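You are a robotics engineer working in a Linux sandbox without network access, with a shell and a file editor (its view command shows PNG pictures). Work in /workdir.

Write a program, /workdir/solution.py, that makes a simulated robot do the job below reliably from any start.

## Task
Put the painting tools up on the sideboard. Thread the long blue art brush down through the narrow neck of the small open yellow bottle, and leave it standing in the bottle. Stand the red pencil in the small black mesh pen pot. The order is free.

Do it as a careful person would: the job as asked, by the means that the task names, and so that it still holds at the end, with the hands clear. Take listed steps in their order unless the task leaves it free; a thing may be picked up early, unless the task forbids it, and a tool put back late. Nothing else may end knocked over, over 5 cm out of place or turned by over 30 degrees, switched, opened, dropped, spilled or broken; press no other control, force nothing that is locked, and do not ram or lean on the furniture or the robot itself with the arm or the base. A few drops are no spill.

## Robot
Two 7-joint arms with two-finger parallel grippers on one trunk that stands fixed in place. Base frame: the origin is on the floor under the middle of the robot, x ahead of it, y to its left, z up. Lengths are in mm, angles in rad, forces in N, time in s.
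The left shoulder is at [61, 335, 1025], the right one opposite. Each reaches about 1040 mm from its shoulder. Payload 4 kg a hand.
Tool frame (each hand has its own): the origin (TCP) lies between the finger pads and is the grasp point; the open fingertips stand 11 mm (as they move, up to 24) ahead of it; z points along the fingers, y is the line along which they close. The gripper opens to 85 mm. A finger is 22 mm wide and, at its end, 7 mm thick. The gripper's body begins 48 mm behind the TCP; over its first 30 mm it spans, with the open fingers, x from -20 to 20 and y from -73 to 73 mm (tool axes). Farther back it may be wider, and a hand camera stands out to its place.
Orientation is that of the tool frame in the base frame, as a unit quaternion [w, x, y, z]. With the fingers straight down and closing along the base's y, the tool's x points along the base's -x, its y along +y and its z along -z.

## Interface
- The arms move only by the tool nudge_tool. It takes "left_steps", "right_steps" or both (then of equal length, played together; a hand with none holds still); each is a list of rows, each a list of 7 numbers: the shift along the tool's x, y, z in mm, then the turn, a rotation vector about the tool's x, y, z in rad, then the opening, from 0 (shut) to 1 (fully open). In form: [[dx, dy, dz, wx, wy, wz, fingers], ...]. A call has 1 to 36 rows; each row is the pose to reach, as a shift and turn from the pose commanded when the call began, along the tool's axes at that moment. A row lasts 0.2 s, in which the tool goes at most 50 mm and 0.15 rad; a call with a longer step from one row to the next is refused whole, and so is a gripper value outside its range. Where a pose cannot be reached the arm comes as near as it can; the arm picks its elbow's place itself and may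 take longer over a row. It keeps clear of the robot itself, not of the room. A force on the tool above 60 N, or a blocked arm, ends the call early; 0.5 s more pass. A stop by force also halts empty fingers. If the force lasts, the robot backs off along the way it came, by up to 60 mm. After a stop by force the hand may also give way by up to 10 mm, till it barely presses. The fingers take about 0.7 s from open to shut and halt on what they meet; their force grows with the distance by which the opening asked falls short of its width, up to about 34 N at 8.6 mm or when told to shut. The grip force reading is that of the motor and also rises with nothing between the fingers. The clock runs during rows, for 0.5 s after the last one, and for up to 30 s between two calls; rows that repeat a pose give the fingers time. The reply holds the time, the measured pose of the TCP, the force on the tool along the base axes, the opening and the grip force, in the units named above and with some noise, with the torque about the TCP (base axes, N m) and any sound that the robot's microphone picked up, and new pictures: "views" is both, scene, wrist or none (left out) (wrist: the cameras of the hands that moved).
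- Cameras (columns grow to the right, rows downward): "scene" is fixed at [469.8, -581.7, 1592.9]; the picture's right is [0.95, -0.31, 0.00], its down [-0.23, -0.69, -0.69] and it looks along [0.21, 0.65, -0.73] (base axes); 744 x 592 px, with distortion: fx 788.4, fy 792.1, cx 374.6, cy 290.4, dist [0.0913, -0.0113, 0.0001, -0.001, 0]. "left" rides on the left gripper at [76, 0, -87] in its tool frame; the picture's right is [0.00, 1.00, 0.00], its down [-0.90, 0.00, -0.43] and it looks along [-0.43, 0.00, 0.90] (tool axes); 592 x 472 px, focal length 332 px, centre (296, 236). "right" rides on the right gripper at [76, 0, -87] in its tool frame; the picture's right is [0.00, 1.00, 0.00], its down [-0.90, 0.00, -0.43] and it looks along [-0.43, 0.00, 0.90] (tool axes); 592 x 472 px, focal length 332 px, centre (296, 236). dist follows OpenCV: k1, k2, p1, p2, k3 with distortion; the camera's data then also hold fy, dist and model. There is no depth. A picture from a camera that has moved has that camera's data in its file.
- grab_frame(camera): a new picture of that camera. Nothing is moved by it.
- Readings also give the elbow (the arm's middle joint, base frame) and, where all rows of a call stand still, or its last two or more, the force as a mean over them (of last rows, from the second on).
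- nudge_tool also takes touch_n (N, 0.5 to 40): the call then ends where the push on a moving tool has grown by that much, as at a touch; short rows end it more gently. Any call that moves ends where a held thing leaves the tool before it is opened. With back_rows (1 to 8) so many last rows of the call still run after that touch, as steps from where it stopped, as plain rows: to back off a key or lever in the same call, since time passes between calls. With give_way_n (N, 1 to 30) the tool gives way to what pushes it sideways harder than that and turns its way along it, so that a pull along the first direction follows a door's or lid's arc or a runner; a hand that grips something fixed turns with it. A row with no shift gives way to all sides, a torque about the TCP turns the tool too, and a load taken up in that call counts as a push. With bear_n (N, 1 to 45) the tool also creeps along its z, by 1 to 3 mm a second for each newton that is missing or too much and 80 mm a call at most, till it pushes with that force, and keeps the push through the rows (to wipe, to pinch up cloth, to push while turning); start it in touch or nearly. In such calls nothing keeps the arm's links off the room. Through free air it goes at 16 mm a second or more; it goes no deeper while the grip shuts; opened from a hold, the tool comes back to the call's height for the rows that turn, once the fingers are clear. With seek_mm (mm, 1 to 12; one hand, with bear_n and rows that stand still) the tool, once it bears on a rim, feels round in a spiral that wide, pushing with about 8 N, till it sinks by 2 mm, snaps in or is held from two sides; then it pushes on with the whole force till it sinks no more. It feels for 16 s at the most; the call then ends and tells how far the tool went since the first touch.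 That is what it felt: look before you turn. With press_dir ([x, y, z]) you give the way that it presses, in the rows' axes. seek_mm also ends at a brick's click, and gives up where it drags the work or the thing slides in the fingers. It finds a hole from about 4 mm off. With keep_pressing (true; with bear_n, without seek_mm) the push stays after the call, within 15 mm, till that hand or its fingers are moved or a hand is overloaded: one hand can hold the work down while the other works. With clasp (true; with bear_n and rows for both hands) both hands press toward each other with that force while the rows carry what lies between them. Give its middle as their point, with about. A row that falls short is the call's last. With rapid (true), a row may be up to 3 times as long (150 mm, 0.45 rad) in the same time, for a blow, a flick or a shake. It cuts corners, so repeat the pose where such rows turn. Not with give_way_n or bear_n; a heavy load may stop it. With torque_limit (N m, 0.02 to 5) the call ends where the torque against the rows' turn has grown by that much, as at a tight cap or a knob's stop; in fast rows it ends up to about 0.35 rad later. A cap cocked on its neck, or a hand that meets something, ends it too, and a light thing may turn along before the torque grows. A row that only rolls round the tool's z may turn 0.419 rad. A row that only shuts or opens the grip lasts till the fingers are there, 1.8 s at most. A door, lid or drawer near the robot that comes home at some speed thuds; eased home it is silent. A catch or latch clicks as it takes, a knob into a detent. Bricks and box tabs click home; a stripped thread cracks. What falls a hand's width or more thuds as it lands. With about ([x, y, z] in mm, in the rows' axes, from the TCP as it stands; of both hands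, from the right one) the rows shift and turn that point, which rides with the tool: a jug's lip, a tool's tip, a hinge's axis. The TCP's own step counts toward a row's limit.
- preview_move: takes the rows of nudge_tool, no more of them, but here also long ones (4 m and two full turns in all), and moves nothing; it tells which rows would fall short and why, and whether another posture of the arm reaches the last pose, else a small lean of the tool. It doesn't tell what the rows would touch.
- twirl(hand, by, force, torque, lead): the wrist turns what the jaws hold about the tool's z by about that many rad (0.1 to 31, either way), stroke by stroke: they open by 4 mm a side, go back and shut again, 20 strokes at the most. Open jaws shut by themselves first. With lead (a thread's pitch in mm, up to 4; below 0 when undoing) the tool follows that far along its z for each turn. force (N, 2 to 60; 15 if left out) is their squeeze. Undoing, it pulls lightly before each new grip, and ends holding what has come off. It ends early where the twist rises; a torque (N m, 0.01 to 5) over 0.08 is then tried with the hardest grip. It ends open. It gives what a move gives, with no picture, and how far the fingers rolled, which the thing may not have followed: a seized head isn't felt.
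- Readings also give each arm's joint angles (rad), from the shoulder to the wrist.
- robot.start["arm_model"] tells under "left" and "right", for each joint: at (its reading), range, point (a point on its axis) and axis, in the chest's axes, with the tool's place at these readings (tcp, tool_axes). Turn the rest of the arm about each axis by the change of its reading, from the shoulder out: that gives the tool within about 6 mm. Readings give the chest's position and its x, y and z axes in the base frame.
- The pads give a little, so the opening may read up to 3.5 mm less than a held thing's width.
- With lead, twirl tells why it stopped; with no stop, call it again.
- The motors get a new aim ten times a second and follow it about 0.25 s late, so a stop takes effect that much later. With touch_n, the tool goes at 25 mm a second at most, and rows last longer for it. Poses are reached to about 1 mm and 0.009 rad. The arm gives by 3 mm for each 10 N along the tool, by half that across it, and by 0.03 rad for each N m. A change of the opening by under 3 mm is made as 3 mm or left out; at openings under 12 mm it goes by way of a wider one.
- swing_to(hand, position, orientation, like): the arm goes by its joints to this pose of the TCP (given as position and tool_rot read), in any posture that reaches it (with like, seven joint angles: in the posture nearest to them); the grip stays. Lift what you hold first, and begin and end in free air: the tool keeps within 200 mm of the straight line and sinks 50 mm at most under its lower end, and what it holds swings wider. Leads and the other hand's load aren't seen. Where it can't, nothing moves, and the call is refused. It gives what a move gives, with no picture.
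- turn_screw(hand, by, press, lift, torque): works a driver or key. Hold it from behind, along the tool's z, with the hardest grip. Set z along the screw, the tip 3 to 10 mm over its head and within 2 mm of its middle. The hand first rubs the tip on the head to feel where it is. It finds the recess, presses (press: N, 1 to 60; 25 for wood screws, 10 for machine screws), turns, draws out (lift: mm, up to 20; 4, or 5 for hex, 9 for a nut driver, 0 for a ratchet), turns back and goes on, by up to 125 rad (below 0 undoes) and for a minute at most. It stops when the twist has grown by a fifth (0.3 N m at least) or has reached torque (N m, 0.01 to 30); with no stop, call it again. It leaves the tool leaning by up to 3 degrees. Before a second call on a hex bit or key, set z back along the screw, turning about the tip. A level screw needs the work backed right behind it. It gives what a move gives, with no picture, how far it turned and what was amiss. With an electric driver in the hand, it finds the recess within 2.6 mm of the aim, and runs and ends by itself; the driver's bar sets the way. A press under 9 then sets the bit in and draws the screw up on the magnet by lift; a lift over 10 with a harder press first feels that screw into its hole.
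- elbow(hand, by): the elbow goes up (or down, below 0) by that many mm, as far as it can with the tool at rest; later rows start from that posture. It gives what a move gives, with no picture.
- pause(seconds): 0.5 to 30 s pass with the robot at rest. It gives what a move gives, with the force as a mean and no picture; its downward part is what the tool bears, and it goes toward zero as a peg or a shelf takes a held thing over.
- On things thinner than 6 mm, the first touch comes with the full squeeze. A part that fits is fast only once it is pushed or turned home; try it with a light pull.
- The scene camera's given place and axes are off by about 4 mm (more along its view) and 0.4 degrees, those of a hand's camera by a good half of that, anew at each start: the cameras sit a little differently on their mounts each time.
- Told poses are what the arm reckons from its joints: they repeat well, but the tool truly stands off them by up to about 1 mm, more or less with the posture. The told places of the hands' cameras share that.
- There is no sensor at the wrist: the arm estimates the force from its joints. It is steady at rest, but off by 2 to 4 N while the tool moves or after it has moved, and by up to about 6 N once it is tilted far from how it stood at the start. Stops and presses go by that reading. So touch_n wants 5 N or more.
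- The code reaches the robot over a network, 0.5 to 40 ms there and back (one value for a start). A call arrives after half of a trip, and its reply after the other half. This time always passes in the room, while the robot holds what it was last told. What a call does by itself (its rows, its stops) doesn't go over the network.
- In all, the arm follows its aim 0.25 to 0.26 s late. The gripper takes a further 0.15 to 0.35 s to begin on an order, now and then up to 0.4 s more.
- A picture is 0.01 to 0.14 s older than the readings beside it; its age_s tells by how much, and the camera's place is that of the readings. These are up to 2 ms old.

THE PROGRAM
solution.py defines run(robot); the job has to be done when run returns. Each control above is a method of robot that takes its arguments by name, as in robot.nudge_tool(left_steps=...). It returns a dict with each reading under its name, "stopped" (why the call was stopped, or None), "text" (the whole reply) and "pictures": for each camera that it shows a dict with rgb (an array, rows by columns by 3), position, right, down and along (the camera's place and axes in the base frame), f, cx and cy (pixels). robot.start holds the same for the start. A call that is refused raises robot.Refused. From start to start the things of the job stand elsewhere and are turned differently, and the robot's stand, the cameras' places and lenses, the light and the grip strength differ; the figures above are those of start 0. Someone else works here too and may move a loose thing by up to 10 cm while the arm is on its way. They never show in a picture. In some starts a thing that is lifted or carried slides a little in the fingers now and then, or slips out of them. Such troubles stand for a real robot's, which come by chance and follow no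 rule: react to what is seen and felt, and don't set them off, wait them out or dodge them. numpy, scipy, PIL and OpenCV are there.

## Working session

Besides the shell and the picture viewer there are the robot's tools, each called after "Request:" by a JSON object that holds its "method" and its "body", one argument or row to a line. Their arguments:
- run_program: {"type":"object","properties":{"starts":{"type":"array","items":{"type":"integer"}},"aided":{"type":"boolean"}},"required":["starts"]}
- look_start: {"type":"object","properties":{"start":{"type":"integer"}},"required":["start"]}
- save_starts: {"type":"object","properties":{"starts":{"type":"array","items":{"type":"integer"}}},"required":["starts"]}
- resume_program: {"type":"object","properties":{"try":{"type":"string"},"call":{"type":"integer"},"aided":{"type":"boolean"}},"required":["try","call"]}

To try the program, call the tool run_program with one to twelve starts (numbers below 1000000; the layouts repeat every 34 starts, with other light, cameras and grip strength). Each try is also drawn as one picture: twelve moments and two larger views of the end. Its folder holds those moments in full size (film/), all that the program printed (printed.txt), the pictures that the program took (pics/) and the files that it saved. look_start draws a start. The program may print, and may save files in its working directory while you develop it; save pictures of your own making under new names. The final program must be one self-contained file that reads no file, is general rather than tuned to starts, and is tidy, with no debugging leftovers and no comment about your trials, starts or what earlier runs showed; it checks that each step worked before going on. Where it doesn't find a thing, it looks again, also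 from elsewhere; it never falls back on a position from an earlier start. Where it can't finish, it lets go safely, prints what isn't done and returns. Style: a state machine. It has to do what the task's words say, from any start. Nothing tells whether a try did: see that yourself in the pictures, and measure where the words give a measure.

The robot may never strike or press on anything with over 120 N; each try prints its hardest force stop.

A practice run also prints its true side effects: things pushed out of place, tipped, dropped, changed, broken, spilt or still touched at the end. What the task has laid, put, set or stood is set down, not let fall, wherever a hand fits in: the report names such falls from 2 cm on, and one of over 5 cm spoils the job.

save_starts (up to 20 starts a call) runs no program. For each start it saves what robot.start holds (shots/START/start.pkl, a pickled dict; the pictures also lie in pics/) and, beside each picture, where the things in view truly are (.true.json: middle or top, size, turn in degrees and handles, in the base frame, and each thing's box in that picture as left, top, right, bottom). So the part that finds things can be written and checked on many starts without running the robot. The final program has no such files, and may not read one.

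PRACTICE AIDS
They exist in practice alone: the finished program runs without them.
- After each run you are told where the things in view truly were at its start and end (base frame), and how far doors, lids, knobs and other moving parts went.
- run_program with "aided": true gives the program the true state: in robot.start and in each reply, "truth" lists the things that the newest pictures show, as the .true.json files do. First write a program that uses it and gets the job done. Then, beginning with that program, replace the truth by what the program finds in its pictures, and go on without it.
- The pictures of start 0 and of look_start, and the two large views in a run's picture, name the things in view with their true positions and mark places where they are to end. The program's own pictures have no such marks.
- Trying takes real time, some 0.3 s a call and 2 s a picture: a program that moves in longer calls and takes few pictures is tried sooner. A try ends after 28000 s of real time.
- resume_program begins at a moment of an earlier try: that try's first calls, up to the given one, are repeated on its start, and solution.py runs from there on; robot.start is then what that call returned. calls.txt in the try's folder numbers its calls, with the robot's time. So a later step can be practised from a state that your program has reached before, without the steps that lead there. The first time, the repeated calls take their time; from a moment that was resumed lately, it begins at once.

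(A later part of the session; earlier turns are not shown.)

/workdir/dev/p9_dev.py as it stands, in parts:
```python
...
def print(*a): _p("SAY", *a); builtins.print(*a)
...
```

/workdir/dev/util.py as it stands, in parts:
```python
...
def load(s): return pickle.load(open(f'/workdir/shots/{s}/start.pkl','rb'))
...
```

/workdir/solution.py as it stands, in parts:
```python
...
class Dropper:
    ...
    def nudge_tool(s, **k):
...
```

```bash
cd /workdir && cat dev/p8_drop.py dev/p9_dev.py dev/log.py; ls runs/009_start22 runs/009_start22/film; python3 dev/log.py runs/009_start22 75 100
```

```text
# ---- DEV ONLY: forced drops
class Dropper:
    def __init__(s, robot):
        s._r = robot; s.start = robot.start; s.Refused = robot.Refused
        s.rng = np.random.default_rng(int(abs(robot.start["left_position"][0] * 1000 + robot.start["right_position"][1] * 10)))
        s.left = None; s.count = {}
    def __getattr__(s, name): return getattr(s._r, name)
    def arm(s, job):
        n = s.count[job.rod.name] = s.count.get(job.rod.name, 0) + 1
        s.key = job.hand.name + "_steps"; s.job = job
        s.left = int(s.rng.integers(3, 15)) if n <= 2 else None
    def nudge_tool(s, **k):
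        if s.left is not None and s.key in k and "touch_n" not in k:
            rows = k[s.key]
            up = s.job.hand.pose.axes[2, 2] > -0.7
            tips = np.linalg.norm(rows[-1][3:5]) > 0.6
            if tips or up:
                if s.left < len(rows):
                    rows = (rows + rows[-1:] * 3)[:s.left + 3]
                    rows = rows[:s.left] + [r[:6] + [0.25] for r in rows[s.left:]] + [rows[-1][:6] + [0.25]] * 2 + [rows[-1][:6] + [0.0]] * 4
                    _p("DROP at row", s.left); s.left = None
                    k[s.key] = rows
                else: s.left -= len(rows) - 1
        return s._r.nudge_tool(**k)
_lift = Job.lift
def lift(self):
    r = _lift(self); DROPPER.arm(self); return r
Job.lift = lift
_run0 = run
def run(robot):
    global DROPPER
    DROPPER = Dropper(robot); _run0(DROPPER)


# ---- DEV ONLY
import builtins
_log = open("trace.txt", "w")
def _p(*a): builtins.print(*a, file=_log, flush=True)
def print(*a): _p("SAY", *a); builtins.print(*a)
class Spy:
    def __init__(s, robot):
        s._r = robot; s.start = robot.start; s.Refused = robot.Refused; s.T = {}; s.n = 0
        s.truth(robot.start)
    def truth(s, r):
        for t in r.get("truth") or []:
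            if t["name"] in ("pencil", "art brush", "pen pot", "gum bottle"):
                v = (t["centre"], t.get("yaw"), t.get("tilt"), t.get("foot_top_z"))
                if s.T.get(t["name"]) != v: _p("      TRUTH", t["name"], *v)
                s.T[t["name"]] = v
    def __getattr__(s, name):
        f = getattr(s._r, name)
        def call(**k):
            s.n += 1
            r = f(**k)
            if name == "preview_move":
                if "would fall short" in r["text"]: _p("   ", s.n, "preview", r["text"][:200])
            elif name == "grab_frame": _p("   ", s.n, "pic", k["camera"])
            else:
                for h in ("left", "right"):
                    if h + "_position" in r:
                        _p("   ", s.n, name[:5], h, "t", r["t"], r[h + "_position"], "q", [round(q, 1) for q in r[h + "_joint angles"]], "el", [round(e) for e in r[h + "_elbow"]], "F", r[h + "_contact_force"], "o", r[h + "_opening"], (r["stopped"] or "")[:90], *[l for l in r["text"].split("\n") if "sound" in l or "heard" in l])
            s.truth(r)
            return r
        return call
def _spy(name):
    f = globals()[name]
    def g(*a, **k):
        r = f(*a, **k); _p("      ", name, r if not hasattr(r, "ends") else (r.ends[:, :2].round(1).tolist(), round(r.fit, 2))); return r
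    globals()[name] = g
def _state(name):
    f = getattr(Job, name)
    def g(self): _p("STATE", self.rod.name, name); return f(self)
    setattr(Job, name, g)
np.set_printoptions(precision=3, suppress=True, legacy="1.25")
for _n in ("find_raised", "find_lying", "nearest_point", "standing_fit"): _spy(_n)
for _n in "locate search approach descend pinch lift carry align enter lower release verify recheck lay_down recover give_up".split(): _state(_n)
_run = run
def run(robot): _run(Spy(robot))
import re,sys,numpy as np
prev={}; lo=int(sys.argv[2]) if len(sys.argv)>2 else 0; hi=int(sys.argv[3]) if len(sys.argv)>3 else 9999; n=0; lt={}
for l in open(sys.argv[1]+'/trace.txt'):
    k=re.match(r'\s+(\d+) ',l)
    if k: n=int(k[1])
    m=re.match(r'\s+(\d+) \w+ (left|right) t \S+ (\[.*?\]).* o (\S+) (.*)',l)
    if m:
        p=np.array(eval(m[3])+[float(m[4])]); h=m[2]
        same=h in prev and np.abs(prev[h]-p).max()<1 and not (m[5].strip() and h in m[5]); prev[h]=p
        if same: continue
    t=re.match(r'\s+TRUTH (.*?) (\[.*?\])',l)
    if t:
        p=np.array(eval(t[2])); same=t[1] in lt and np.abs(lt[t[1]]-p).max()<1.5
        if same: continue
        lt[t[1]]=p
    if ' pic ' in l or not lo<=n<=hi: continue
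    l=re.sub(r' F \[.*?\]','',l).replace('the force on the tool changed by as much','touch').replace('nudge ','').replace('.0,',',').replace('.0]',']')
    print(re.sub(r'array|, (?=[-\d])',' ',re.sub(r'\s+',' ',l))[:190])
runs/009_start22:
calls.txt
film
film.png
pics
printed.txt
solution.py
trace.txt

runs/009_start22/film:
00_0s.png
01_30s.png
02_62s.png
03_83s.png
04_112s.png
05_155s.png
06_233s.png
07_266s.png
08_295s.png
09_323s.png
10_369s.png
11_403s.png
 75 right t 97.5 [847.6 -136.8 829] q [0.3 1.3 -0 0.4 0.1 1.2 -0.3] el [450 -231 1147] o 6.7 
 TRUTH pencil [789 -138 804] -179.0 41 [798 810] 
STATE pencil lift 
 76 right t 98.8 [847.1 -137.1 853] q [0.3 1.2 -0 0.4 0.1 1.2 -0.3] el [445 -232 1163] o 6.7 
 TRUTH pencil [789 -138 828] -179.0 41 [822 834] 
 77 right t 100.7 [845.1 -137.4 959.1] q [0.3 1.1 -0 0.4 0.1 1.2 -0.3] el [421 -235 1220] o 6.7 
 TRUTH pencil [790 -138 929] -179.0 41 [916 942] 
STATE pencil lay_down 
 78 right t 101.6 [845 -136.6 972.3] q [0.3 1.1 -0 0.4 0.1 1.3 -0.3] el [421 -234 1219] o 6.7 
 TRUTH pencil [789 -138 942] -179.0 41 [929 955] 
 82 right t 104.7 [755.7 -115.6 955.8] q [0.5 1.1 0.2 0.4 0.2 1.5 -1.2] el [394 -170 1224] o 6.7 
 TRUTH pencil [715 -75 930] 135.0 41 [924 937] 
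 83 right t 112.4 [755.6 -114.9 866.8] q [0.5 1.1 0.2 0.6 0.2 1.3 -1.2] el [397 -163 1213] o 6.7 
 TRUTH pencil [714 -74 842] 135.0 40 [836 847] 
 84 right t 116.8 [755.4 -115.6 828.8] q [0.5 1.1 0.2 0.7 0.2 1.2 -1.2] el [403 -160 1199] o 6.7 stopped in row 19 (right hand): touch as was asked; the 
 TRUTH pencil [714 -75 804] 135.0 40 [798 811] 
 86 right t 119.2 [755.5 -115.6 829.6] q [0.5 1.1 0.2 0.7 0.2 1.2 -1.2] el [403 -161 1200] o 33.9 
 87 right t 120.9 [736.8 -97.1 911.1] q [0.5 1 0.2 0.6 0.1 1.4 -1.2] el [382 -157 1234] o 33.9 
STATE pencil locate 
 88 right t 122.8 [732.9 -96.2 1098.1] q [0.6 0.9 0.3 0.4 0.2 1.6 -1.2] el [341 -155 1285] o 33.9 
 89 right t 124.3 [732.9 -96.2 1098.2] q [0.6 0.9 0.3 0.4 0.2 1.6 -1.2] el [341 -155 1285] o 85.3 
 90 swing right t 130.2 [509.8 -275.3 1159.6] q [0 -0.2 0 2.1 -0.5 0.5 0.6] el [-28 -336 1436] o 85.3 
 standing_fit 0.0 
 find_lying ([[771.3 -135.7], [648.8 -15]] 0.98) 
 find_lying ([[776.9 -137.5], [654.9 -16.2]] 0.97) 
 find_lying ([[778.7 -134.7], [656.6 -13.6]] 0.98) 
STATE pencil approach 
DROP at row 3 
 95 right t 135.3 [592.7 -206.6 1083.2] q [0 0.2 -0.5 1.7 0.6 0.8 -0.9] el [157 -335 1434] o 0.0 
SAY The pencil: the right arm fell short. 
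STATE pencil recover 
STATE pencil locate 
 96 swing right t 140.4 [509.4 -275.2 1160.5] q [-0 -0.2 0 2 -0.5 0.5 0.6] el [-28 -335 1436] o 0.0 
 standing_fit 0.0 
 find_lying ([[770.7 -135.2], [648.2 -14.5]] 0.98) 
 find_lying ([[775.9 -136.7], [654 -15.4]] 0.97) 
 find_lying ([[778.4 -134.9], [656.2 -14]] 0.98) 
STATE pencil approach 
```

```bash
cd /workdir && cat runs/009_start26/printed.txt; python3 dev/log.py runs/009_start26 70 116 | cut -c1-170; echo ------; python3 dev/log.py runs/009_start22 196 212 | cut -c1-170
```

```text
The pencil: it left the fingers.
The pencil: it left the fingers.
The art brush: it left the fingers.
The art brush: the left arm fell short.
Done: the pencil stands in the pen pot.
Done: the art brush stands in the yellow bottle.
 70 left t 108.3 [769.2 118.1 825] q [0.3 1.2 -0.1 0.4 0.2 1.4 -0.3] el [445 230 1163] o 34.6 
 find_lying ([[636.8 118.6], [861.8 117.6]] 0.96) 
 73 left t 110.1 [769.3 118.1 825.1] q [0.3 1.2 -0.1 0.4 0.2 1.4 -0.3] el [445 230 1163] o 9.4 
 TRUTH art brush [750 118 805] 0.0 1 [800 810] 
STATE art brush lift 
 74 left t 111.4 [769.2 118.5 850] q [0.3 1.2 -0.1 0.4 0.2 1.4 -0.3] el [440 229 1176] o 9.4 
 TRUTH art brush [750 119 829] 0.0 2 [823 836] 
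 75 left t 113.3 [767.1 118.8 956] q [0.3 1.1 -0.1 0.4 0.2 1.5 -0.3] el [413 234 1233] o 9.4 
 TRUTH art brush [750 118 934] 0.0 6 [918 950] 
STATE art brush carry 
DROP at row 8 
 77 left t 118.7 [772.7 4.2 1054.2] q [0.8 0.7 0.6 1.6 0.4 -0.2 -0.7] el [243 136 1350] o 0.0 heard: thud 
 TRUTH art brush [797 -3 805] -17.0 18 [799 811] 
SAY The art brush: it left the fingers. 
STATE art brush recover 
 78 left t 120.0 [773 3.9 1054.7] q [0.8 0.7 0.6 1.6 0.4 -0.2 -0.7] el [243 136 1350] o 33.8 
 79 left t 121.7 [699.6 27.6 1089.3] q [1 0.5 0.7 1.8 0.4 -0.2 -0.7] el [175 159 1392] o 33.8 
STATE art brush locate 
 80 left t 123.4 [699.7 27.5 1089.2] q [1 0.5 0.7 1.8 0.4 -0.2 -0.7] el [175 159 1392] o 85.3 
 81 swing left t 127.9 [509.9 275.4 1159.8] q [-0 -0.2 0 2.1 -0.5 0.5 0.6] el [-28 334 1436] o 85.3 
 standing_fit 0.0 
 find_lying ([[696.5 23.4], [911.7 -42.2]] 0.73) 
 find_lying ([[690.8 30.5], [904.1 -41.1]] 0.97) 
 find_lying ([[617.7 55.7], [832.7 -10.7]] 0.67) 
STATE art brush approach 
 85 preview right hand would fall short: row 6 7 (row 6: joint 4 at its end (1 is at the shoulder); short by 6.0 mm and 0.035 rad; another posture of the arm reaches the 
 87 left t 134.9 [650.5 122.6 1039.6] q [0.3 0.9 0.1 0.4 -0.2 1.9 1.9] el [387 247 1276] o 85.3 
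 88 left t 138.6 [728.7 18 954] q [0.5 0.9 0.1 0.8 -0 1.2 3] el [358 181 1282] o 85.3 
 find_lying ([[694.1 33.3], [908.5 -35.1]] 0.95) 
STATE art brush descend 
 91 left t 140.9 [731.5 21.8 867.8] q [0.4 1 0 0.9 0 1 3] el [378 184 1259] o 33.8 
 find_lying ([[694.2 33.2], [908.6 -35.2]] 0.92) 
STATE art brush pinch 
 94 left t 142.8 [731.2 21.3 835.3] q [0.4 1 -0 0.9 0.1 0.9 3] el [388 187 1247] o 33.8 
 95 left t 146.2 [731.9 21.3 825.1] q [0.4 1 -0 0.9 0.1 0.9 3] el [389 186 1244] o 33.8 stopped in row 14 (left hand): touch as was asked; the 
 96 left t 147.1 [731.6 21.3 826.4] q [0.4 1 -0 1 0.1 0.9 3] el [389 186 1244] o 33.8 
 find_lying ([[694.3 33], [908.8 -35]] 0.88) 
 99 left t 149.2 [731.7 21.3 826.5] q [0.4 1 -0 1 0.1 0.9 3] el [389 186 1244] o 4.7 
STATE art brush lift 
 100 left t 150.5 [731.3 21.7 852.1] q [0.4 1 -0.1 0.9 0.1 0.9 3] el [383 189 1255] o 4.7 
 TRUTH art brush [796 -2 831] -19.0 18 [824 837] 
 101 left t 152.4 [731.1 21.8 954.4] q [0.4 0.9 -0.1 0.7 0.1 1.2 3] el [368 198 1279] o 4.7 
 TRUTH art brush [796 -1 933] -19.0 18 [927 939] 
STATE art brush lay_down 
 105 left t 155.1 [693.9 79.7 956.4] q [0.5 0.8 0.1 1.1 0.1 1 2.7] el [324 207 1329] o 4.7 
 TRUTH art brush [763 78 935] -1.0 18 [929 941] 
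 106 left t 162.8 [694.2 80.4 867.5] q [0.4 0.8 0 1.2 0.1 0.8 2.7] el [346 198 1304] o 4.7 
 TRUTH art brush [763 78 846] -1.0 18 [840 852] 
 107 left t 167.3 [694.3 80 826.3] q [0.5 0.9 0 1.2 0.1 0.8 2.6] el [359 190 1286] o 4.7 stopped in row 20 (left hand): touch as was asked; the 
 TRUTH art brush [763 79 805] 0.0 18 [799 811] 
 109 left t 169.7 [694.2 79.9 827.1] q [0.5 0.9 0 1.2 0.1 0.8 2.6] el [359 190 1286] o 33.8 
 110 left t 171.4 [668.8 79.2 908.4] q [0.5 0.8 0 1.2 0.1 0.9 2.6] el [320 206 1331] o 33.8 
STATE art brush locate 
 111 left t 173.3 [668.2 79.4 1100.5] q [0.5 0.7 0 0.8 0.1 1.4 2.7] el [299 219 1353] o 33.8 
 112 left t 175.1 [668.2 79.4 1100.8] q [0.5 0.7 0 0.8 0.1 1.4 2.7] el [299 219 1353] o 85.3 
 113 swing left t 181.8 [509.4 275.1 1160.2] q [-0 -0.2 0 2.1 -0.5 0.5 0.6] el [-29 333 1436] o 85.3 
 standing_fit 0.0 
 find_lying ([[658.7 71.1], [883.6 73.2]] 0.99) 
 find_lying ([[651.8 79.6], [876.7 75]] 0.98) 
 find_lying ([[655 81.7], [880 83.5]] 0.98) 
STATE art brush approach 
DROP at row 4 
------
 196 left t 276.8 [796.9 56.6 851.2] q [0.3 1.2 -0.1 0.4 0.1 1.2 -0.1] el [433 204 1174] o 8.1 
 TRUTH art brush [753 67 822] -14.0 9 [800 844] 
 197 left t 278.7 [795.7 56.5 958.4] q [0.3 1.1 -0.1 0.4 0.1 1.3 -0.1] el [408 211 1229] o 8.1 
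 TRUTH art brush [754 66 926] -14.0 13 [895 956] 
STATE art brush lay_down 
 198 left t 279.6 [795.8 56.6 972.4] q [0.3 1.1 -0.1 0.4 0.1 1.3 -0.1] el [409 210 1227] o 8.1 
 TRUTH art brush [754 66 939] -14.0 13 [909 970] 
 202 left t 281.7 [755.3 140.6 957.2] q [0.3 0.9 -0 0.7 0.1 1.3 -0.3] el [385 241 1277] o 8.1 
 TRUTH art brush [710 141 929] 0.0 8 [909 948] 
 203 left t 289.4 [754.7 140.1 867.8] q [0.3 1 -0 0.9 0.1 1.1 -0.3] el [397 237 1259] o 8.1 
 TRUTH art brush [709 140 839] 0.0 8 [820 859] 
 204 left t 293.9 [755.1 140 827.3] q [0.3 1 -0 0.9 0.1 0.9 -0.4] el [404 233 1247] o 8.1 stopped in row 20 (left hand): touch as was asked; the 
 TRUTH art brush [709 140 806] 0.0 4 [797 815] 
 205 left t 294.8 [755.2 140.1 829.4] q [0.3 1 -0 0.9 0.1 1 -0.4] el [404 233 1247] o 8.1 
 TRUTH art brush [709 140 808] 0.0 4 [799 817] 
 206 left t 296.3 [755.2 140.2 829.4] q [0.3 1 -0 0.9 0.1 1 -0.3] el [404 235 1247] o 33.9 
 TRUTH art brush [709 140 805] 0.0 0 [800 810] 
 207 left t 298.0 [735 139.9 911.4] q [0.3 0.9 -0 0.9 0.1 1.1 -0.3] el [374 241 1291] o 33.9 
STATE art brush locate 
 208 left t 299.9 [732.9 139.2 1100.4] q [0.3 0.9 -0 0.4 0.1 1.6 -0.3] el [365 238 1300] o 33.9 
 209 left t 301.6 [733.3 139 1100.1] q [0.3 0.9 -0 0.4 0.1 1.6 -0.3] el [365 238 1300] o 85.3 
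 210 swing left t 306.5 [509.8 274.7 1160.2] q [-0 -0.2 0 2 -0.5 0.5 0.6] el [-28 334 1436] o 85.3 
```

```bash
cd /workdir && python3 dev/log.py runs/009_start27 280 303 | cut -c1-220; echo ------; python3 dev/log.py runs/009_start28 24 38 | cut -c1-220;  python3 dev/log.py runs/009_start28 255 275 | cut -c1-220
```

```text
 280 left t 375.9 [730.5 213.9 955.3] q [0.2 1 -0.1 0.4 0.1 1.6 -0.2] el [420 281 1238] o 9.1 
 TRUTH art brush [710 215 935] 1.0 1 [928 942] 
STATE art brush carry 
 281 elbow left t 376.7 [730.2 214.2 954.1] q [0.2 1 -0.1 0.5 0.1 1.6 -0.2] el [420 281 1238] o 9.1 
DROP at row 14 
 282 left t 382.4 [696.9 73.3 1068.4] q [0.8 0.7 0.6 2.1 0.1 -1.2 -0.4] el [259 129 1337] o 0.0 
 TRUTH art brush [842 -22 803] 113.0 144 [792 815] 
 TRUTH gum bottle [717 71 847] 0.0 0 [800 894] 
SAY The art brush: it left the fingers. 
STATE art brush recover 
 283 left t 383.7 [696.9 73.3 1068.4] q [0.8 0.7 0.6 2.1 0.1 -1.2 -0.4] el [259 129 1337] o 34.1 
 284 left t 385.4 [618.8 105.7 1068.3] q [0.8 0.7 0.6 2.4 0.1 -1.4 -0.4] el [238 142 1357] o 34.1 
STATE art brush locate 
 285 left t 386.3 [618.6 106.1 1099.9] q [0.9 0.5 0.7 2.4 0.1 -1.3 -0.4] el [209 167 1383] o 34.1 
 286 left t 387.8 [618.5 105.7 1100] q [0.9 0.5 0.7 2.4 0.1 -1.3 -0.4] el [209 167 1383] o 85.2 
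 287 swing left t 393.6 [510.4 274.9 1159.9] q [-0 -0.2 0 2.1 -0.5 0.5 0.6] el [-28 334 1436] o 85.2 
 standing_fit 0.0 
 find_lying ([[884 -137.9], [799.2 70.5]] 0.98) 
 find_lying ([[881 -132.6], [798.1 76.6]] 0.99) 
 find_lying ([[884 -120.4], [804.3 90]] 0.95) 
STATE art brush approach 
 291 preview left hand would fall short: row 5 6 7 8 (row 5: joint 4 at its end (1 is at the shoulder); short by 26.0 mm and 0.14 rad; another posture of the arm reaches the last pose) 
 292 preview left hand would fall short: row 6 7 (row 6: joint 4 at its end (1 is at the shoulder); short by 54.0 mm and 0.314 rad; another posture of the arm reaches the last pose) 
 293 preview left hand would fall short: row 5 6 7 8 (row 5: joint 4 at its end (1 is at the shoulder); short by 18.0 mm and 0.105 rad; another posture of the arm reaches the last pose) 
 294 preview left hand would fall short: row 5 6 7 (row 5: joint 4 at its end (1 is at the shoulder); short by 7.0 mm and 0.035 rad; another posture of the arm reaches the last pose) 
 295 preview left hand would fall short: row 5 6 7 8 (row 5: joint 4 at its end (1 is at the shoulder); short by 32.0 mm and 0.192 rad; another posture of the arm reaches the last pose) 
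 296 preview left hand would fall short: row 5 6 7 (row 5: joint 4 at its end (1 is at the shoulder); short by 10.0 mm and 0.052 rad; another posture of the arm reaches the last pose) 
 297 preview left hand would fall short: row 5 6 7 (row 5: joint 4 at its end (1 is at the shoulder); short by 16.0 mm and 0.087 rad; another posture of the arm reaches the last pose) 
 298 preview left hand would fall short: row 6 7 (row 6: joint 4 at its end (1 is at the shoulder); short by 37.0 mm and 0.209 rad; another posture of the arm reaches the last pose) 
 299 preview left hand would fall short: row 5 6 7 8 (row 5: joint 4 at its end (1 is at the shoulder); short by 11.0 mm and 0.07 rad; another posture of the arm reaches the last pose) 
 300 preview left hand would fall short: row 5 6 7 8 (row 5: joint 4 at its end (1 is at the shoulder); short by 19.0 mm and 0.122 rad; another posture of the arm reaches the last pose) 
 301 preview left hand would fall short: row 6 7 (row 6: joint 4 at its end (1 is at the shoulder); short by 53.0 mm and 0.367 rad; another posture of the arm reaches the last pose) 
 302 preview left hand would fall short: row 5 6 7 8 (row 5: joint 4 at its end (1 is at the shoulder); short by 24.0 mm and 0.14 rad; another posture of the arm reaches the last pose) 
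SAY The art brush: there is no way to take hold of it. 
STATE art brush recover 
STATE art brush locate 
------
 24 right t 47.1 [710.8 -76.8 1047.2] q [0.5 0.5 0.2 1.6 -0.4 0.3 0.4] el [232 -246 1400] o 0.0 heard: thud 
 TRUTH pencil [756 -54 804] -158.0 0 [800 808] 
SAY The pencil: it left the fingers. 
STATE pencil recover 
 25 right t 48.6 [710.8 -76.8 1047.2] q [0.5 0.5 0.2 1.6 -0.4 0.3 0.4] el [232 -246 1400] o 33.9 
 26 right t 50.3 [651.8 -100.7 1103.8] q [0.6 0.3 0.3 1.7 -0.3 0.4 0.3] el [160 -273 1429] o 33.9 
STATE pencil locate 
 27 right t 52.0 [652.3 -100.7 1103.5] q [0.6 0.3 0.3 1.7 -0.3 0.4 0.3] el [161 -273 1429] o 85.0 
 28 swing right t 54.2 [509.6 -274.8 1159.7] q [-0 -0.2 0 2.1 -0.5 0.5 0.6] el [-29 -335 1436] o 85.0 
 standing_fit 0.0 
 find_lying ([[839.1 -26.8], [679.2 -90.1]] 0.99) 
 find_lying ([[834.7 -23.9], [675.1 -88]] 0.98) 
 find_lying ([[833.5 -23.1], [673.7 -86.9]] 0.74) 
STATE pencil approach 
 32 preview right hand would fall short: row 5 6 7 8 9 (row 5: the arm is stretched; short by 8.0 mm and 0.052 rad; another posture of the arm reaches the last pose) 
 33 preview right hand would fall short: row 6 7 8 9 10 11 12 (row 6: joint 4 6 at its end (1 is at the shoulder); short by 43.0 mm and 0.367 rad; another posture of the arm reaches the last
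 34 preview right hand would fall short: row 6 7 8 (row 6: joint 4 at its end (1 is at the shoulder); short by 50.0 mm and 0.367 rad; another posture of the arm reaches the last pose) 
 35 preview right hand would fall short: row 5 6 7 8 9 (row 5: joint 4 6 at its end (1 is at the shoulder); short by 3.0 mm and 0.017 rad; another posture of the arm reaches the last pose) 
 36 preview right hand would fall short: row 5 6 7 8 9 10 11 12 (row 5: joint 6 at its end (1 is at the shoulder); short by 6.0 mm and 0.052 rad; another posture of the arm reaches the last 
 37 preview right hand would fall short: row 5 6 7 8 9 10 11 12 (row 5: joint 4 6 at its end (1 is at the shoulder); short by 3.0 mm and 0.017 rad; another posture of the arm reaches the las
SAY The pencil: there is no way to take hold of it. 
STATE pencil recover 
STATE pencil locate 
 find_lying ([[839.7 -19.8], [679.4 -82.2]] 0.92) 
STATE pencil pinch 
 257 right t 287.8 [689.6 -75.6 833.5] q [0.5 0.8 0.1 1.6 0.4 0.3 2.4] el [326 -187 1318] o 34.3 
 258 right t 290.7 [690 -75.6 825.5] q [0.5 0.8 0.1 1.6 0.4 0.3 2.4] el [329 -185 1314] o 34.3 stopped in row 12 (right hand): touch as was asked; the 
 find_lying ([[846.2 -17.5], [685.8 -79.8]] 0.87) 
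 262 right t 293.6 [689.9 -75.5 827.4] q [0.5 0.8 0.1 1.6 0.4 0.3 2.4] el [328 -185 1315] o 6.6 
 TRUTH pencil [760 -68 805] -174.0 24 [799 811] 
STATE pencil lift 
 263 right t 294.9 [689.8 -75.5 852] q [0.5 0.8 0 1.5 0.4 0.3 2.4] el [320 -196 1327] o 6.2 
 TRUTH pencil [760 -67 828] -173.0 22 [822 834] 
 264 right t 296.8 [689.4 -75.6 956.3] q [0.4 0.6 -0.1 1.4 0.4 0.6 2.5] el [288 -235 1365] o 6.2 
 TRUTH pencil [759 -68 932] -173.0 22 [926 938] 
STATE pencil carry 
 265 right t 297.9 [689.5 -75.8 1011.7] q [0.4 0.6 -0.1 1.3 0.4 0.7 2.6] el [272 -244 1378] o 6.2 
 TRUTH pencil [760 -67 988] -173.0 22 [982 993] 
DROP at row 14 
 266 right t 301.5 [695.3 -70.5 1013] q [0.5 1.1 0.2 0 0.2 1.9 1.7] el [396 -144 1195] o 6.2 
 TRUTH pencil [727 -124 972] 120.0 26 [945 999] 
SAY The pencil: the right arm fell short. 
STATE pencil recover 
STATE pencil carry 
 TRUTH pencil [725 -125 971] 119.0 26 [944 999] 
SAY The pencil: the right arm fell short. 
STATE pencil recover 
STATE pencil lay_down 
 275 right t 306.5 [594.1 -94 956] q [0.7 0.7 0.1 1.3 0.3 1.1 1.6] el [264 -169 1356] o 6.2 
 TRUTH pencil [641 -141 921] 135.0 24 [902 940] 
```

```bash
cd /workdir && python3 dev/log.py runs/009_start9 236 314 | cut -c1-200; python3 - <<'E'
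import pickle,numpy as np
s=pickle.load(open('/workdir/shots/0/start.pkl','rb'))
m=s['arm_model']['left']
print(np.array(m['range'])); print(np.array(m['point'])); print(m['tcp'])
E
```

```text
 236 left t 345.1 [757.2 27.5 851.9] q [0.4 1.2 -0.2 0.4 0.2 1.4 -0.8] el [431 192 1167] o 9.1 
 TRUTH art brush [736 18 830] 18.0 21 [820 840] 
 237 left t 347.2 [755.9 27.8 955.5] q [0.4 1.1 -0.2 0.4 0.2 1.4 -0.8] el [405 192 1223] o 9.1 
 TRUTH art brush [737 18 932] 18.0 20 [919 945] 
STATE art brush carry 
 238 left t 349.3 [757.2 30.3 955] q [0.3 1.1 -0.4 0.4 0.2 1.4 -0] el [418 233 1224] o 9.1 
 TRUTH art brush [738 35 931] -22.0 20 [913 948] 
DROP at row 8 
 240 left t 355.4 [713.7 -17.9 1064.8] q [0.3 0.7 -0.3 1.9 -0 -0.9 0.2] el [319 266 1351] o 0.0 
 TRUTH art brush [805 -10 805] -53.0 36 [798 812] 
SAY The art brush: it left the fingers. 
STATE art brush recover 
 241 left t 356.9 [713.7 -17.8 1064.8] q [0.3 0.7 -0.3 1.9 -0 -0.9 0.2] el [319 266 1351] o 34.1 
 242 left t 358.6 [640.5 24.1 1072.6] q [0.2 0.6 -0.3 2.2 0 -1 0.1] el [278 286 1382] o 34.1 
STATE art brush locate 
 243 left t 359.5 [639.9 23.4 1100.4] q [0.2 0.5 -0.3 2.1 -0 -0.9 0.1] el [253 293 1397] o 34.1 
 244 left t 361.4 [640.1 23.7 1100.4] q [0.2 0.5 -0.3 2.1 -0 -0.9 0.1] el [253 294 1397] o 85.3 
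 245 swing left t 366.2 [510.2 275 1160.1] q [0 -0.2 0 2.1 -0.5 0.5 0.6] el [-28 338 1436] o 85.3 
 standing_fit 0.0 
 find_lying ([[734.7 75], [875.2 -100.7]] 0.99) 
 find_lying ([[736.6 78.8], [874.3 -99.1]] 0.97) 
 find_lying ([[732.7 76.3], [874.3 -98.6]] 0.86) 
STATE art brush approach 
 249 preview left hand would fall short: row 6 7 (row 6: joint 4 at its end (1 is at the shoulder); short by 17.0 mm and 0.122 rad; another posture of the arm reaches the last pose) 
 251 left t 373.7 [704.8 96.6 1004.2] q [0.3 1.1 -0.4 0.2 0.4 1.8 -1.8] el [417 216 1216] o 85.3 
 252 left t 375.8 [759.4 44.4 954.4] q [0.2 1.1 -0.4 0.4 0.3 1.4 -2.4] el [424 246 1219] o 85.3 
 find_lying ([[737.2 75.8], [873.8 -103]] 0.97) 
STATE art brush descend 
 255 left t 377.8 [762.7 43.7 868.4] q [0.3 1.2 -0.4 0.4 0.3 1.4 -2.4] el [442 225 1167] o 34.3 
 find_lying ([[738.5 75.7], [874.8 -103.4]] 0.97) 
STATE art brush pinch 
 258 left t 379.6 [763.4 42.8 835.7] q [0.3 1.3 -0.4 0.4 0.3 1.4 -2.4] el [446 221 1150] o 34.3 
 259 left t 382.9 [763.6 43.3 825.4] q [0.3 1.3 -0.4 0.4 0.3 1.4 -2.4] el [448 221 1147] o 34.3 stopped in row 14 (left hand): touch as was asked; the 
 260 left t 383.8 [764 43.2 826.5] q [0.3 1.3 -0.4 0.4 0.3 1.4 -2.4] el [448 222 1148] o 34.3 
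 find_lying ([[736.4 78.2], [872.3 -101.1]] 0.88) 
 263 left t 385.7 [765.1 43.2 829.7] q [0.3 1.3 -0.4 0.4 0.3 1.4 -2.4] el [447 222 1150] o 0.0 
 TRUTH art brush [808 -9 804] -55.0 61 [797 812] 
SAY The art brush: the fingers shut on nothing that fits. 
STATE art brush recover 
 264 left t 387.6 [764.8 43.2 829.9] q [0.3 1.3 -0.4 0.4 0.3 1.4 -2.4] el [447 221 1148] o 34.1 
 TRUTH art brush [814 -5 803] -52.0 177 [793 813] 
 265 left t 389.3 [753.9 55.9 909.8] q [0.2 1.1 -0.4 0.5 0.2 1.4 -2.4] el [428 244 1209] o 34.1 
STATE art brush locate 
 266 left t 391.2 [751.3 59.6 1098.4] q [0.2 0.9 -0.4 0.4 0.1 1.5 -2.3] el [388 277 1283] o 34.1 
 267 left t 392.9 [751.3 59.6 1098.5] q [0.2 0.9 -0.4 0.4 0.1 1.5 -2.3] el [388 277 1283] o 84.8 
 268 swing left t 402.2 [509.8 275.1 1159.9] q [0 -0.2 0 2.1 -0.5 0.5 0.6] el [-28 338 1436] o 84.8 
 standing_fit 0.0 
 find_lying ([[742.6 79.9], [884.9 -94.3]] 0.99) 
 find_lying ([[744.1 83.7], [883.9 -92.6]] 0.97) 
 find_lying ([[740.7 81.1], [884 -92.4]] 0.72) 
STATE art brush approach 
 272 preview left hand would fall short: row 6 7 (row 6: joint 4 at its end (1 is at the shoulder); short by 25.0 mm and 0.175 rad; another posture of the arm reaches the last pose) 
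 273 preview left hand would fall short: row 6 7 (row 6: joint 4 at its end (1 is at the shoulder); short by 25.0 mm and 0.157 rad; another posture of the arm reaches the last pose) 
 275 left t 409.4 [710.9 100.3 1004.6] q [0.3 1.1 -0.4 0.1 0.4 1.9 -1.8] el [421 215 1207] o 84.8 
 276 left t 411.8 [767.3 50.5 953.6] q [0.3 1.1 -0.1 0.4 -0.1 1.4 -2.3] el [417 231 1224] o 84.8 
 find_lying ([[745.9 80.4], [884.1 -97.1]] 0.97) 
STATE art brush descend 
 279 left t 413.8 [771.3 47.6 867.9] q [0.3 1.2 -0.1 0.5 -0 1.3 -2.3] el [433 220 1186] o 34.1 
 find_lying ([[746.1 80.3], [884 -97.5]] 0.96) 
STATE art brush pinch 
 282 left t 415.9 [770.7 48.4 835.5] q [0.3 1.3 -0.1 0.4 -0 1.3 -2.3] el [441 209 1157] o 34.1 
 283 left t 419.6 [771.9 48.5 825.6] q [0.3 1.3 -0.1 0.4 -0 1.3 -2.3] el [442 209 1153] o 34.1 stopped in row 16 (left hand): touch as was asked; the 
 find_lying ([[745.3 81.6], [883 -96.3]] 0.88) 
 287 left t 422.5 [772.2 48.3 829.7] q [0.3 1.3 -0.1 0.4 -0 1.3 -2.3] el [441 209 1156] o 0.0 
 TRUTH art brush [811 -7 803] -58.0 177 [793 813] 
SAY The art brush: the fingers shut on nothing that fits. 
STATE art brush recover 
 288 left t 423.8 [771.7 48.3 825.9] q [0.3 1.3 -0.1 0.4 -0 1.3 -2.3] el [442 210 1155] o 34.1 
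 TRUTH art brush [827 3 804] -53.0 72 [797 812] 
 289 left t 425.5 [761.3 62.1 910] q [0.3 1.1 -0.1 0.4 -0.1 1.4 -2.3] el [425 224 1206] o 34.1 
STATE art brush locate 
 290 left t 427.4 [758.2 66.3 1098.3] q [0.2 0.9 -0.2 0.4 -0.2 1.4 -2.3] el [380 269 1291] o 34.1 
 291 left t 429.1 [757.5 66 1097.6] q [0.2 0.9 -0.2 0.4 -0.2 1.4 -2.3] el [380 269 1292] o 85.3 
 292 swing left t 438.1 [510.1 274.5 1160.3] q [-0 -0.2 0 2.1 -0.5 0.5 0.6] el [-28 333 1436] o 85.3 
 standing_fit 0.0 
 find_lying ([[754.5 87.4], [897.3 -86.5]] 0.98) 
 find_lying ([[755.5 91.5], [895.8 -84.4]] 0.97) 
 find_lying ([[752.1 89], [895.8 -84.2]] 0.98) 
STATE art brush approach 
 296 preview left hand would fall short: row 6 7 (row 6: joint 4 at its end (1 is at the shoulder); short by 18.0 mm and 0.122 rad; another posture of the arm reaches the last pose) 
 297 preview left hand would fall short: row 6 7 8 (row 6: joint 4 at its end (1 is at the shoulder); short by 50.0 mm and 0.349 rad; another posture of the arm reaches the last pose) 
 298 preview left hand would fall short: row 6 7 8 (row 6: joint 4 at its end (1 is at the shoulder); short by 39.0 mm and 0.279 rad; another posture of the arm reaches the last pose) 
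 300 left t 445.9 [706.1 114.5 1015.5] q [0.3 1.1 -0.5 0.1 0.5 1.9 -1.9] el [420 207 1204] o 85.3 
 301 left t 451.7 [715.9 106.4 1005.4] q [0.3 1.2 -0.3 0 0.4 1.9 -2] el [425 206 1193] o 85.3 
SAY The art brush: the left arm fell short. 
STATE art brush recover 
STATE art brush locate 
 302 left t 453.2 [712.7 111.3 1099.4] q [0.2 0.9 -0.4 0.4 0.2 1.6 -2] el [376 277 1298] o 85.3 
 303 swing left t 461.4 [510.2 274.8 1160.5] q [-0 -0.2 0 2 -0.5 0.5 0.6] el [-27 333 1436] o 85.3 
 standing_fit 0.0 
 find_lying ([[754.6 87.3], [897.3 -86.6]] 0.98) 
 find_lying ([[755.2 91.5], [895.3 -84.6]] 0.97) 
 find_lying ([[751.9 89.3], [895.7 -83.7]] 0.98) 
STATE art brush approach 
 307 preview left hand would fall short: row 6 7 (row 6: joint 4 at its end (1 is at the shoulder); short by 17.0 mm and 0.122 rad; another posture of the arm reaches the last pose) 
 308 preview left hand would fall short: row 6 7 (row 6: joint 4 at its end (1 is at the shoulder); short by 50.0 mm and 0.349 rad; another posture of the arm reaches the last pose) 
 309 preview left hand would fall short: row 6 7 8 (row 6: joint 4 at its end (1 is at the shoulder); short by 38.0 mm and 0.279 rad; another posture of the arm reaches the last pose) 
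 310 preview left hand would fall short: row 5 6 7 8 (row 5: joint 4 at its end (1 is at the shoulder); short by 9.0 mm and 0.052 rad; another posture of the arm reaches the last pose) 
 312 left t 469.2 [707.8 115.4 1016.6] q [0.3 1.1 -0.5 0.1 0.5 1.9 -1.9] el [419 209 1207] o 85.3 
 313 left t 475.1 [718.1 105.6 1005.4] q [0.3 1.2 -0.3 0 0.4 1.9 -2] el [425 206 1193] o 85.3 
SAY The art brush: the left arm fell short. 
STATE art brush recover 
STATE art brush locate 
 314 left t 476.6 [715.9 111.6 1100.1] q [0.2 0.9 -0.4 0.4 0.2 1.6 -2] el [375 280 1299] o 85.3 
[[-3.05433  3.05433]
 [-2.19911  2.19911]
 [-3.05433  3.05433]
 [ 0.03491  2.53073]
 [-3.05433  3.05433]
 [-2.04204  2.04204]
 [-3.05433  3.05433]]
[[  60.   330.  -128.4]
 [  60.5  335.3    0. ]
 [ 126.8  335.1  199.8]
 [ 188.7  323.4  400.6]
 [ 354.1  196.4  406.6]
 [ 439.8  134.4  409.1]
 [ 439.7  134.7  241.6]]
[439.6, 135.0, 99.6]
```

```bash
cd /workdir && sed -n '255,265p' runs/009_start9/calls.txt | cut -c1-160; cat > /tmp/exp.py <<'E'

def run(robot):
    s = robot.start
    from scipy.spatial.transform import Rotation as R
    w,x,y,z = s["left_tool_rot"]; A = R.from_quat([x,y,z,w]).as_matrix()
    print(A.round(2), s["left_position"])
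    def go(dz, g, n=2, **k):
        r = robot.nudge_tool(left_steps=[[*(A.T @ np.array([0,0,dz])).tolist(),0,0,0,g/85]]*n, **k)
        print(dz, g, r["left_position"], r["left_opening"], r["left_contact_force"], r["stopped"]); return r
    go(DZ, 34); go(0, 0); go(20, 0); r = robot.grab_frame(camera="left")
    print([t for t in r.get("truth", []) if t["name"] == "art brush"])
E
(echo "import numpy as np"; echo "DZ=-1.5"; cat /tmp/exp.py) > solution.py
```

```text
255 377.8 s nudge_tool
256 377.8 s grab_frame
257 377.8 s grab_frame
258 379.6 s nudge_tool
259 382.9 s nudge_tool
260 383.8 s nudge_tool
261 383.8 s grab_frame
262 383.9 s grab_frame
263 385.7 s nudge_tool
264 387.6 s nudge_tool
265 389.3 s nudge_tool
```

Request:
{"method": "resume_program", "body": {
  "try": "009_start9",
  "call": 260,
  "aided": true
}}

```text
start 9: the program ran to its end; ended at 388 s after 4 calls; force stops 0; side effects: brush was dropped, not set down; picture: runs/010_start9/film.png
truly, at the start (base frame, mm): pencil middle [680.0, -170.0, 804.0], turned 0.0 degrees; pen pot middle [750.0, -270.0, 849.0], turned 0.0 degrees; art brush middle [700.0, 120.0, 805.0], turned 0.0 degrees; gum bottle middle [720.0, -30.0, 847.0], turned 0.0 degrees; index card middle [620.0, 250.0, 800.0], turned -86.0 degrees
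truly, at the end (base frame, mm): pencil middle [829.0, -298.0, 876.0], turned -125.0 degrees; pen pot middle [836.0, -283.0, 849.0], turned 0.0 degrees; art brush middle [799.0, -15.0, 805.0], turned -62.0 degrees; gum bottle middle [720.0, -31.0, 847.0], turned 0.0 degrees; top sideboard drawer middle [680.0, 150.0, 630.0], slid to 0.0 (shut 0.0, open 308.0); index card middle [620.0, 250.0, 800.0], turned -86.0 degrees; gum bottle cap middle [840.0, 333.0, 808.0], turned 0.0 degrees; ink pad middle [790.0, 410.0, 808.0], turned -90.0 degrees; rubber stamp middle [640.0, 410.0, 839.0], turned -80.0 degrees; spray bottle trigger middle [844.0, -456.0, 1025.0], turned to -0.0 degrees (shut 0.0, open 20.0); sponge middle [630.0, -450.0, 816.0]
truly, parts that move: top sideboard drawer slides from 0 (shut) to 308 (open) mm: 0 at the start, 0 to 0 on the way, 0 at the end; right sideboard door turns from 0 (shut) to 108 (open) degrees: 0 at the start, 0 to 0 on the way, 0 at the end; parcel scale tare button slides from 0 (shut) to 2 (open) mm: -0 at the start, -0 to -0 on the way, -0 at the end; middle sideboard drawer slides from 0 (shut) to 308 (open) mm: 0 at the start, 0 to 0 on the way, 0 at the end; spray bottle trigger turns from 0 (shut) to 20 (open) degrees: -0 at the start, -0 to -0 on the way, -0 at the end
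[[-0.38  0.92  0.11]
 [ 0.91  0.39 -0.14]
 [-0.17  0.04 -0.98]] [763.9, 43.5, 826.5]
-1.5 34 [764.2, 43.0, 825.4] 34.3 [0.3, -0.1, 2.2] None
0 0 [764.7, 43.4, 829.5] 0.0 [-0.7, 1.3, 6.6] None
20 0 [763.3, 42.4, 839.0] 0.0 [1.4, 0.5, 0.4] stopped in row 1 (left hand): the held thing left the tool; the commanded pose is now the measured one
[{'name': 'art brush', 'centre': [799.0, -15.0, 805.0], 'size': [225.0, 9.0, 10.0], 'yaw': -62.0, 'tilt': 36, 'foot_top_z': [798.0, 812.0]}]
```

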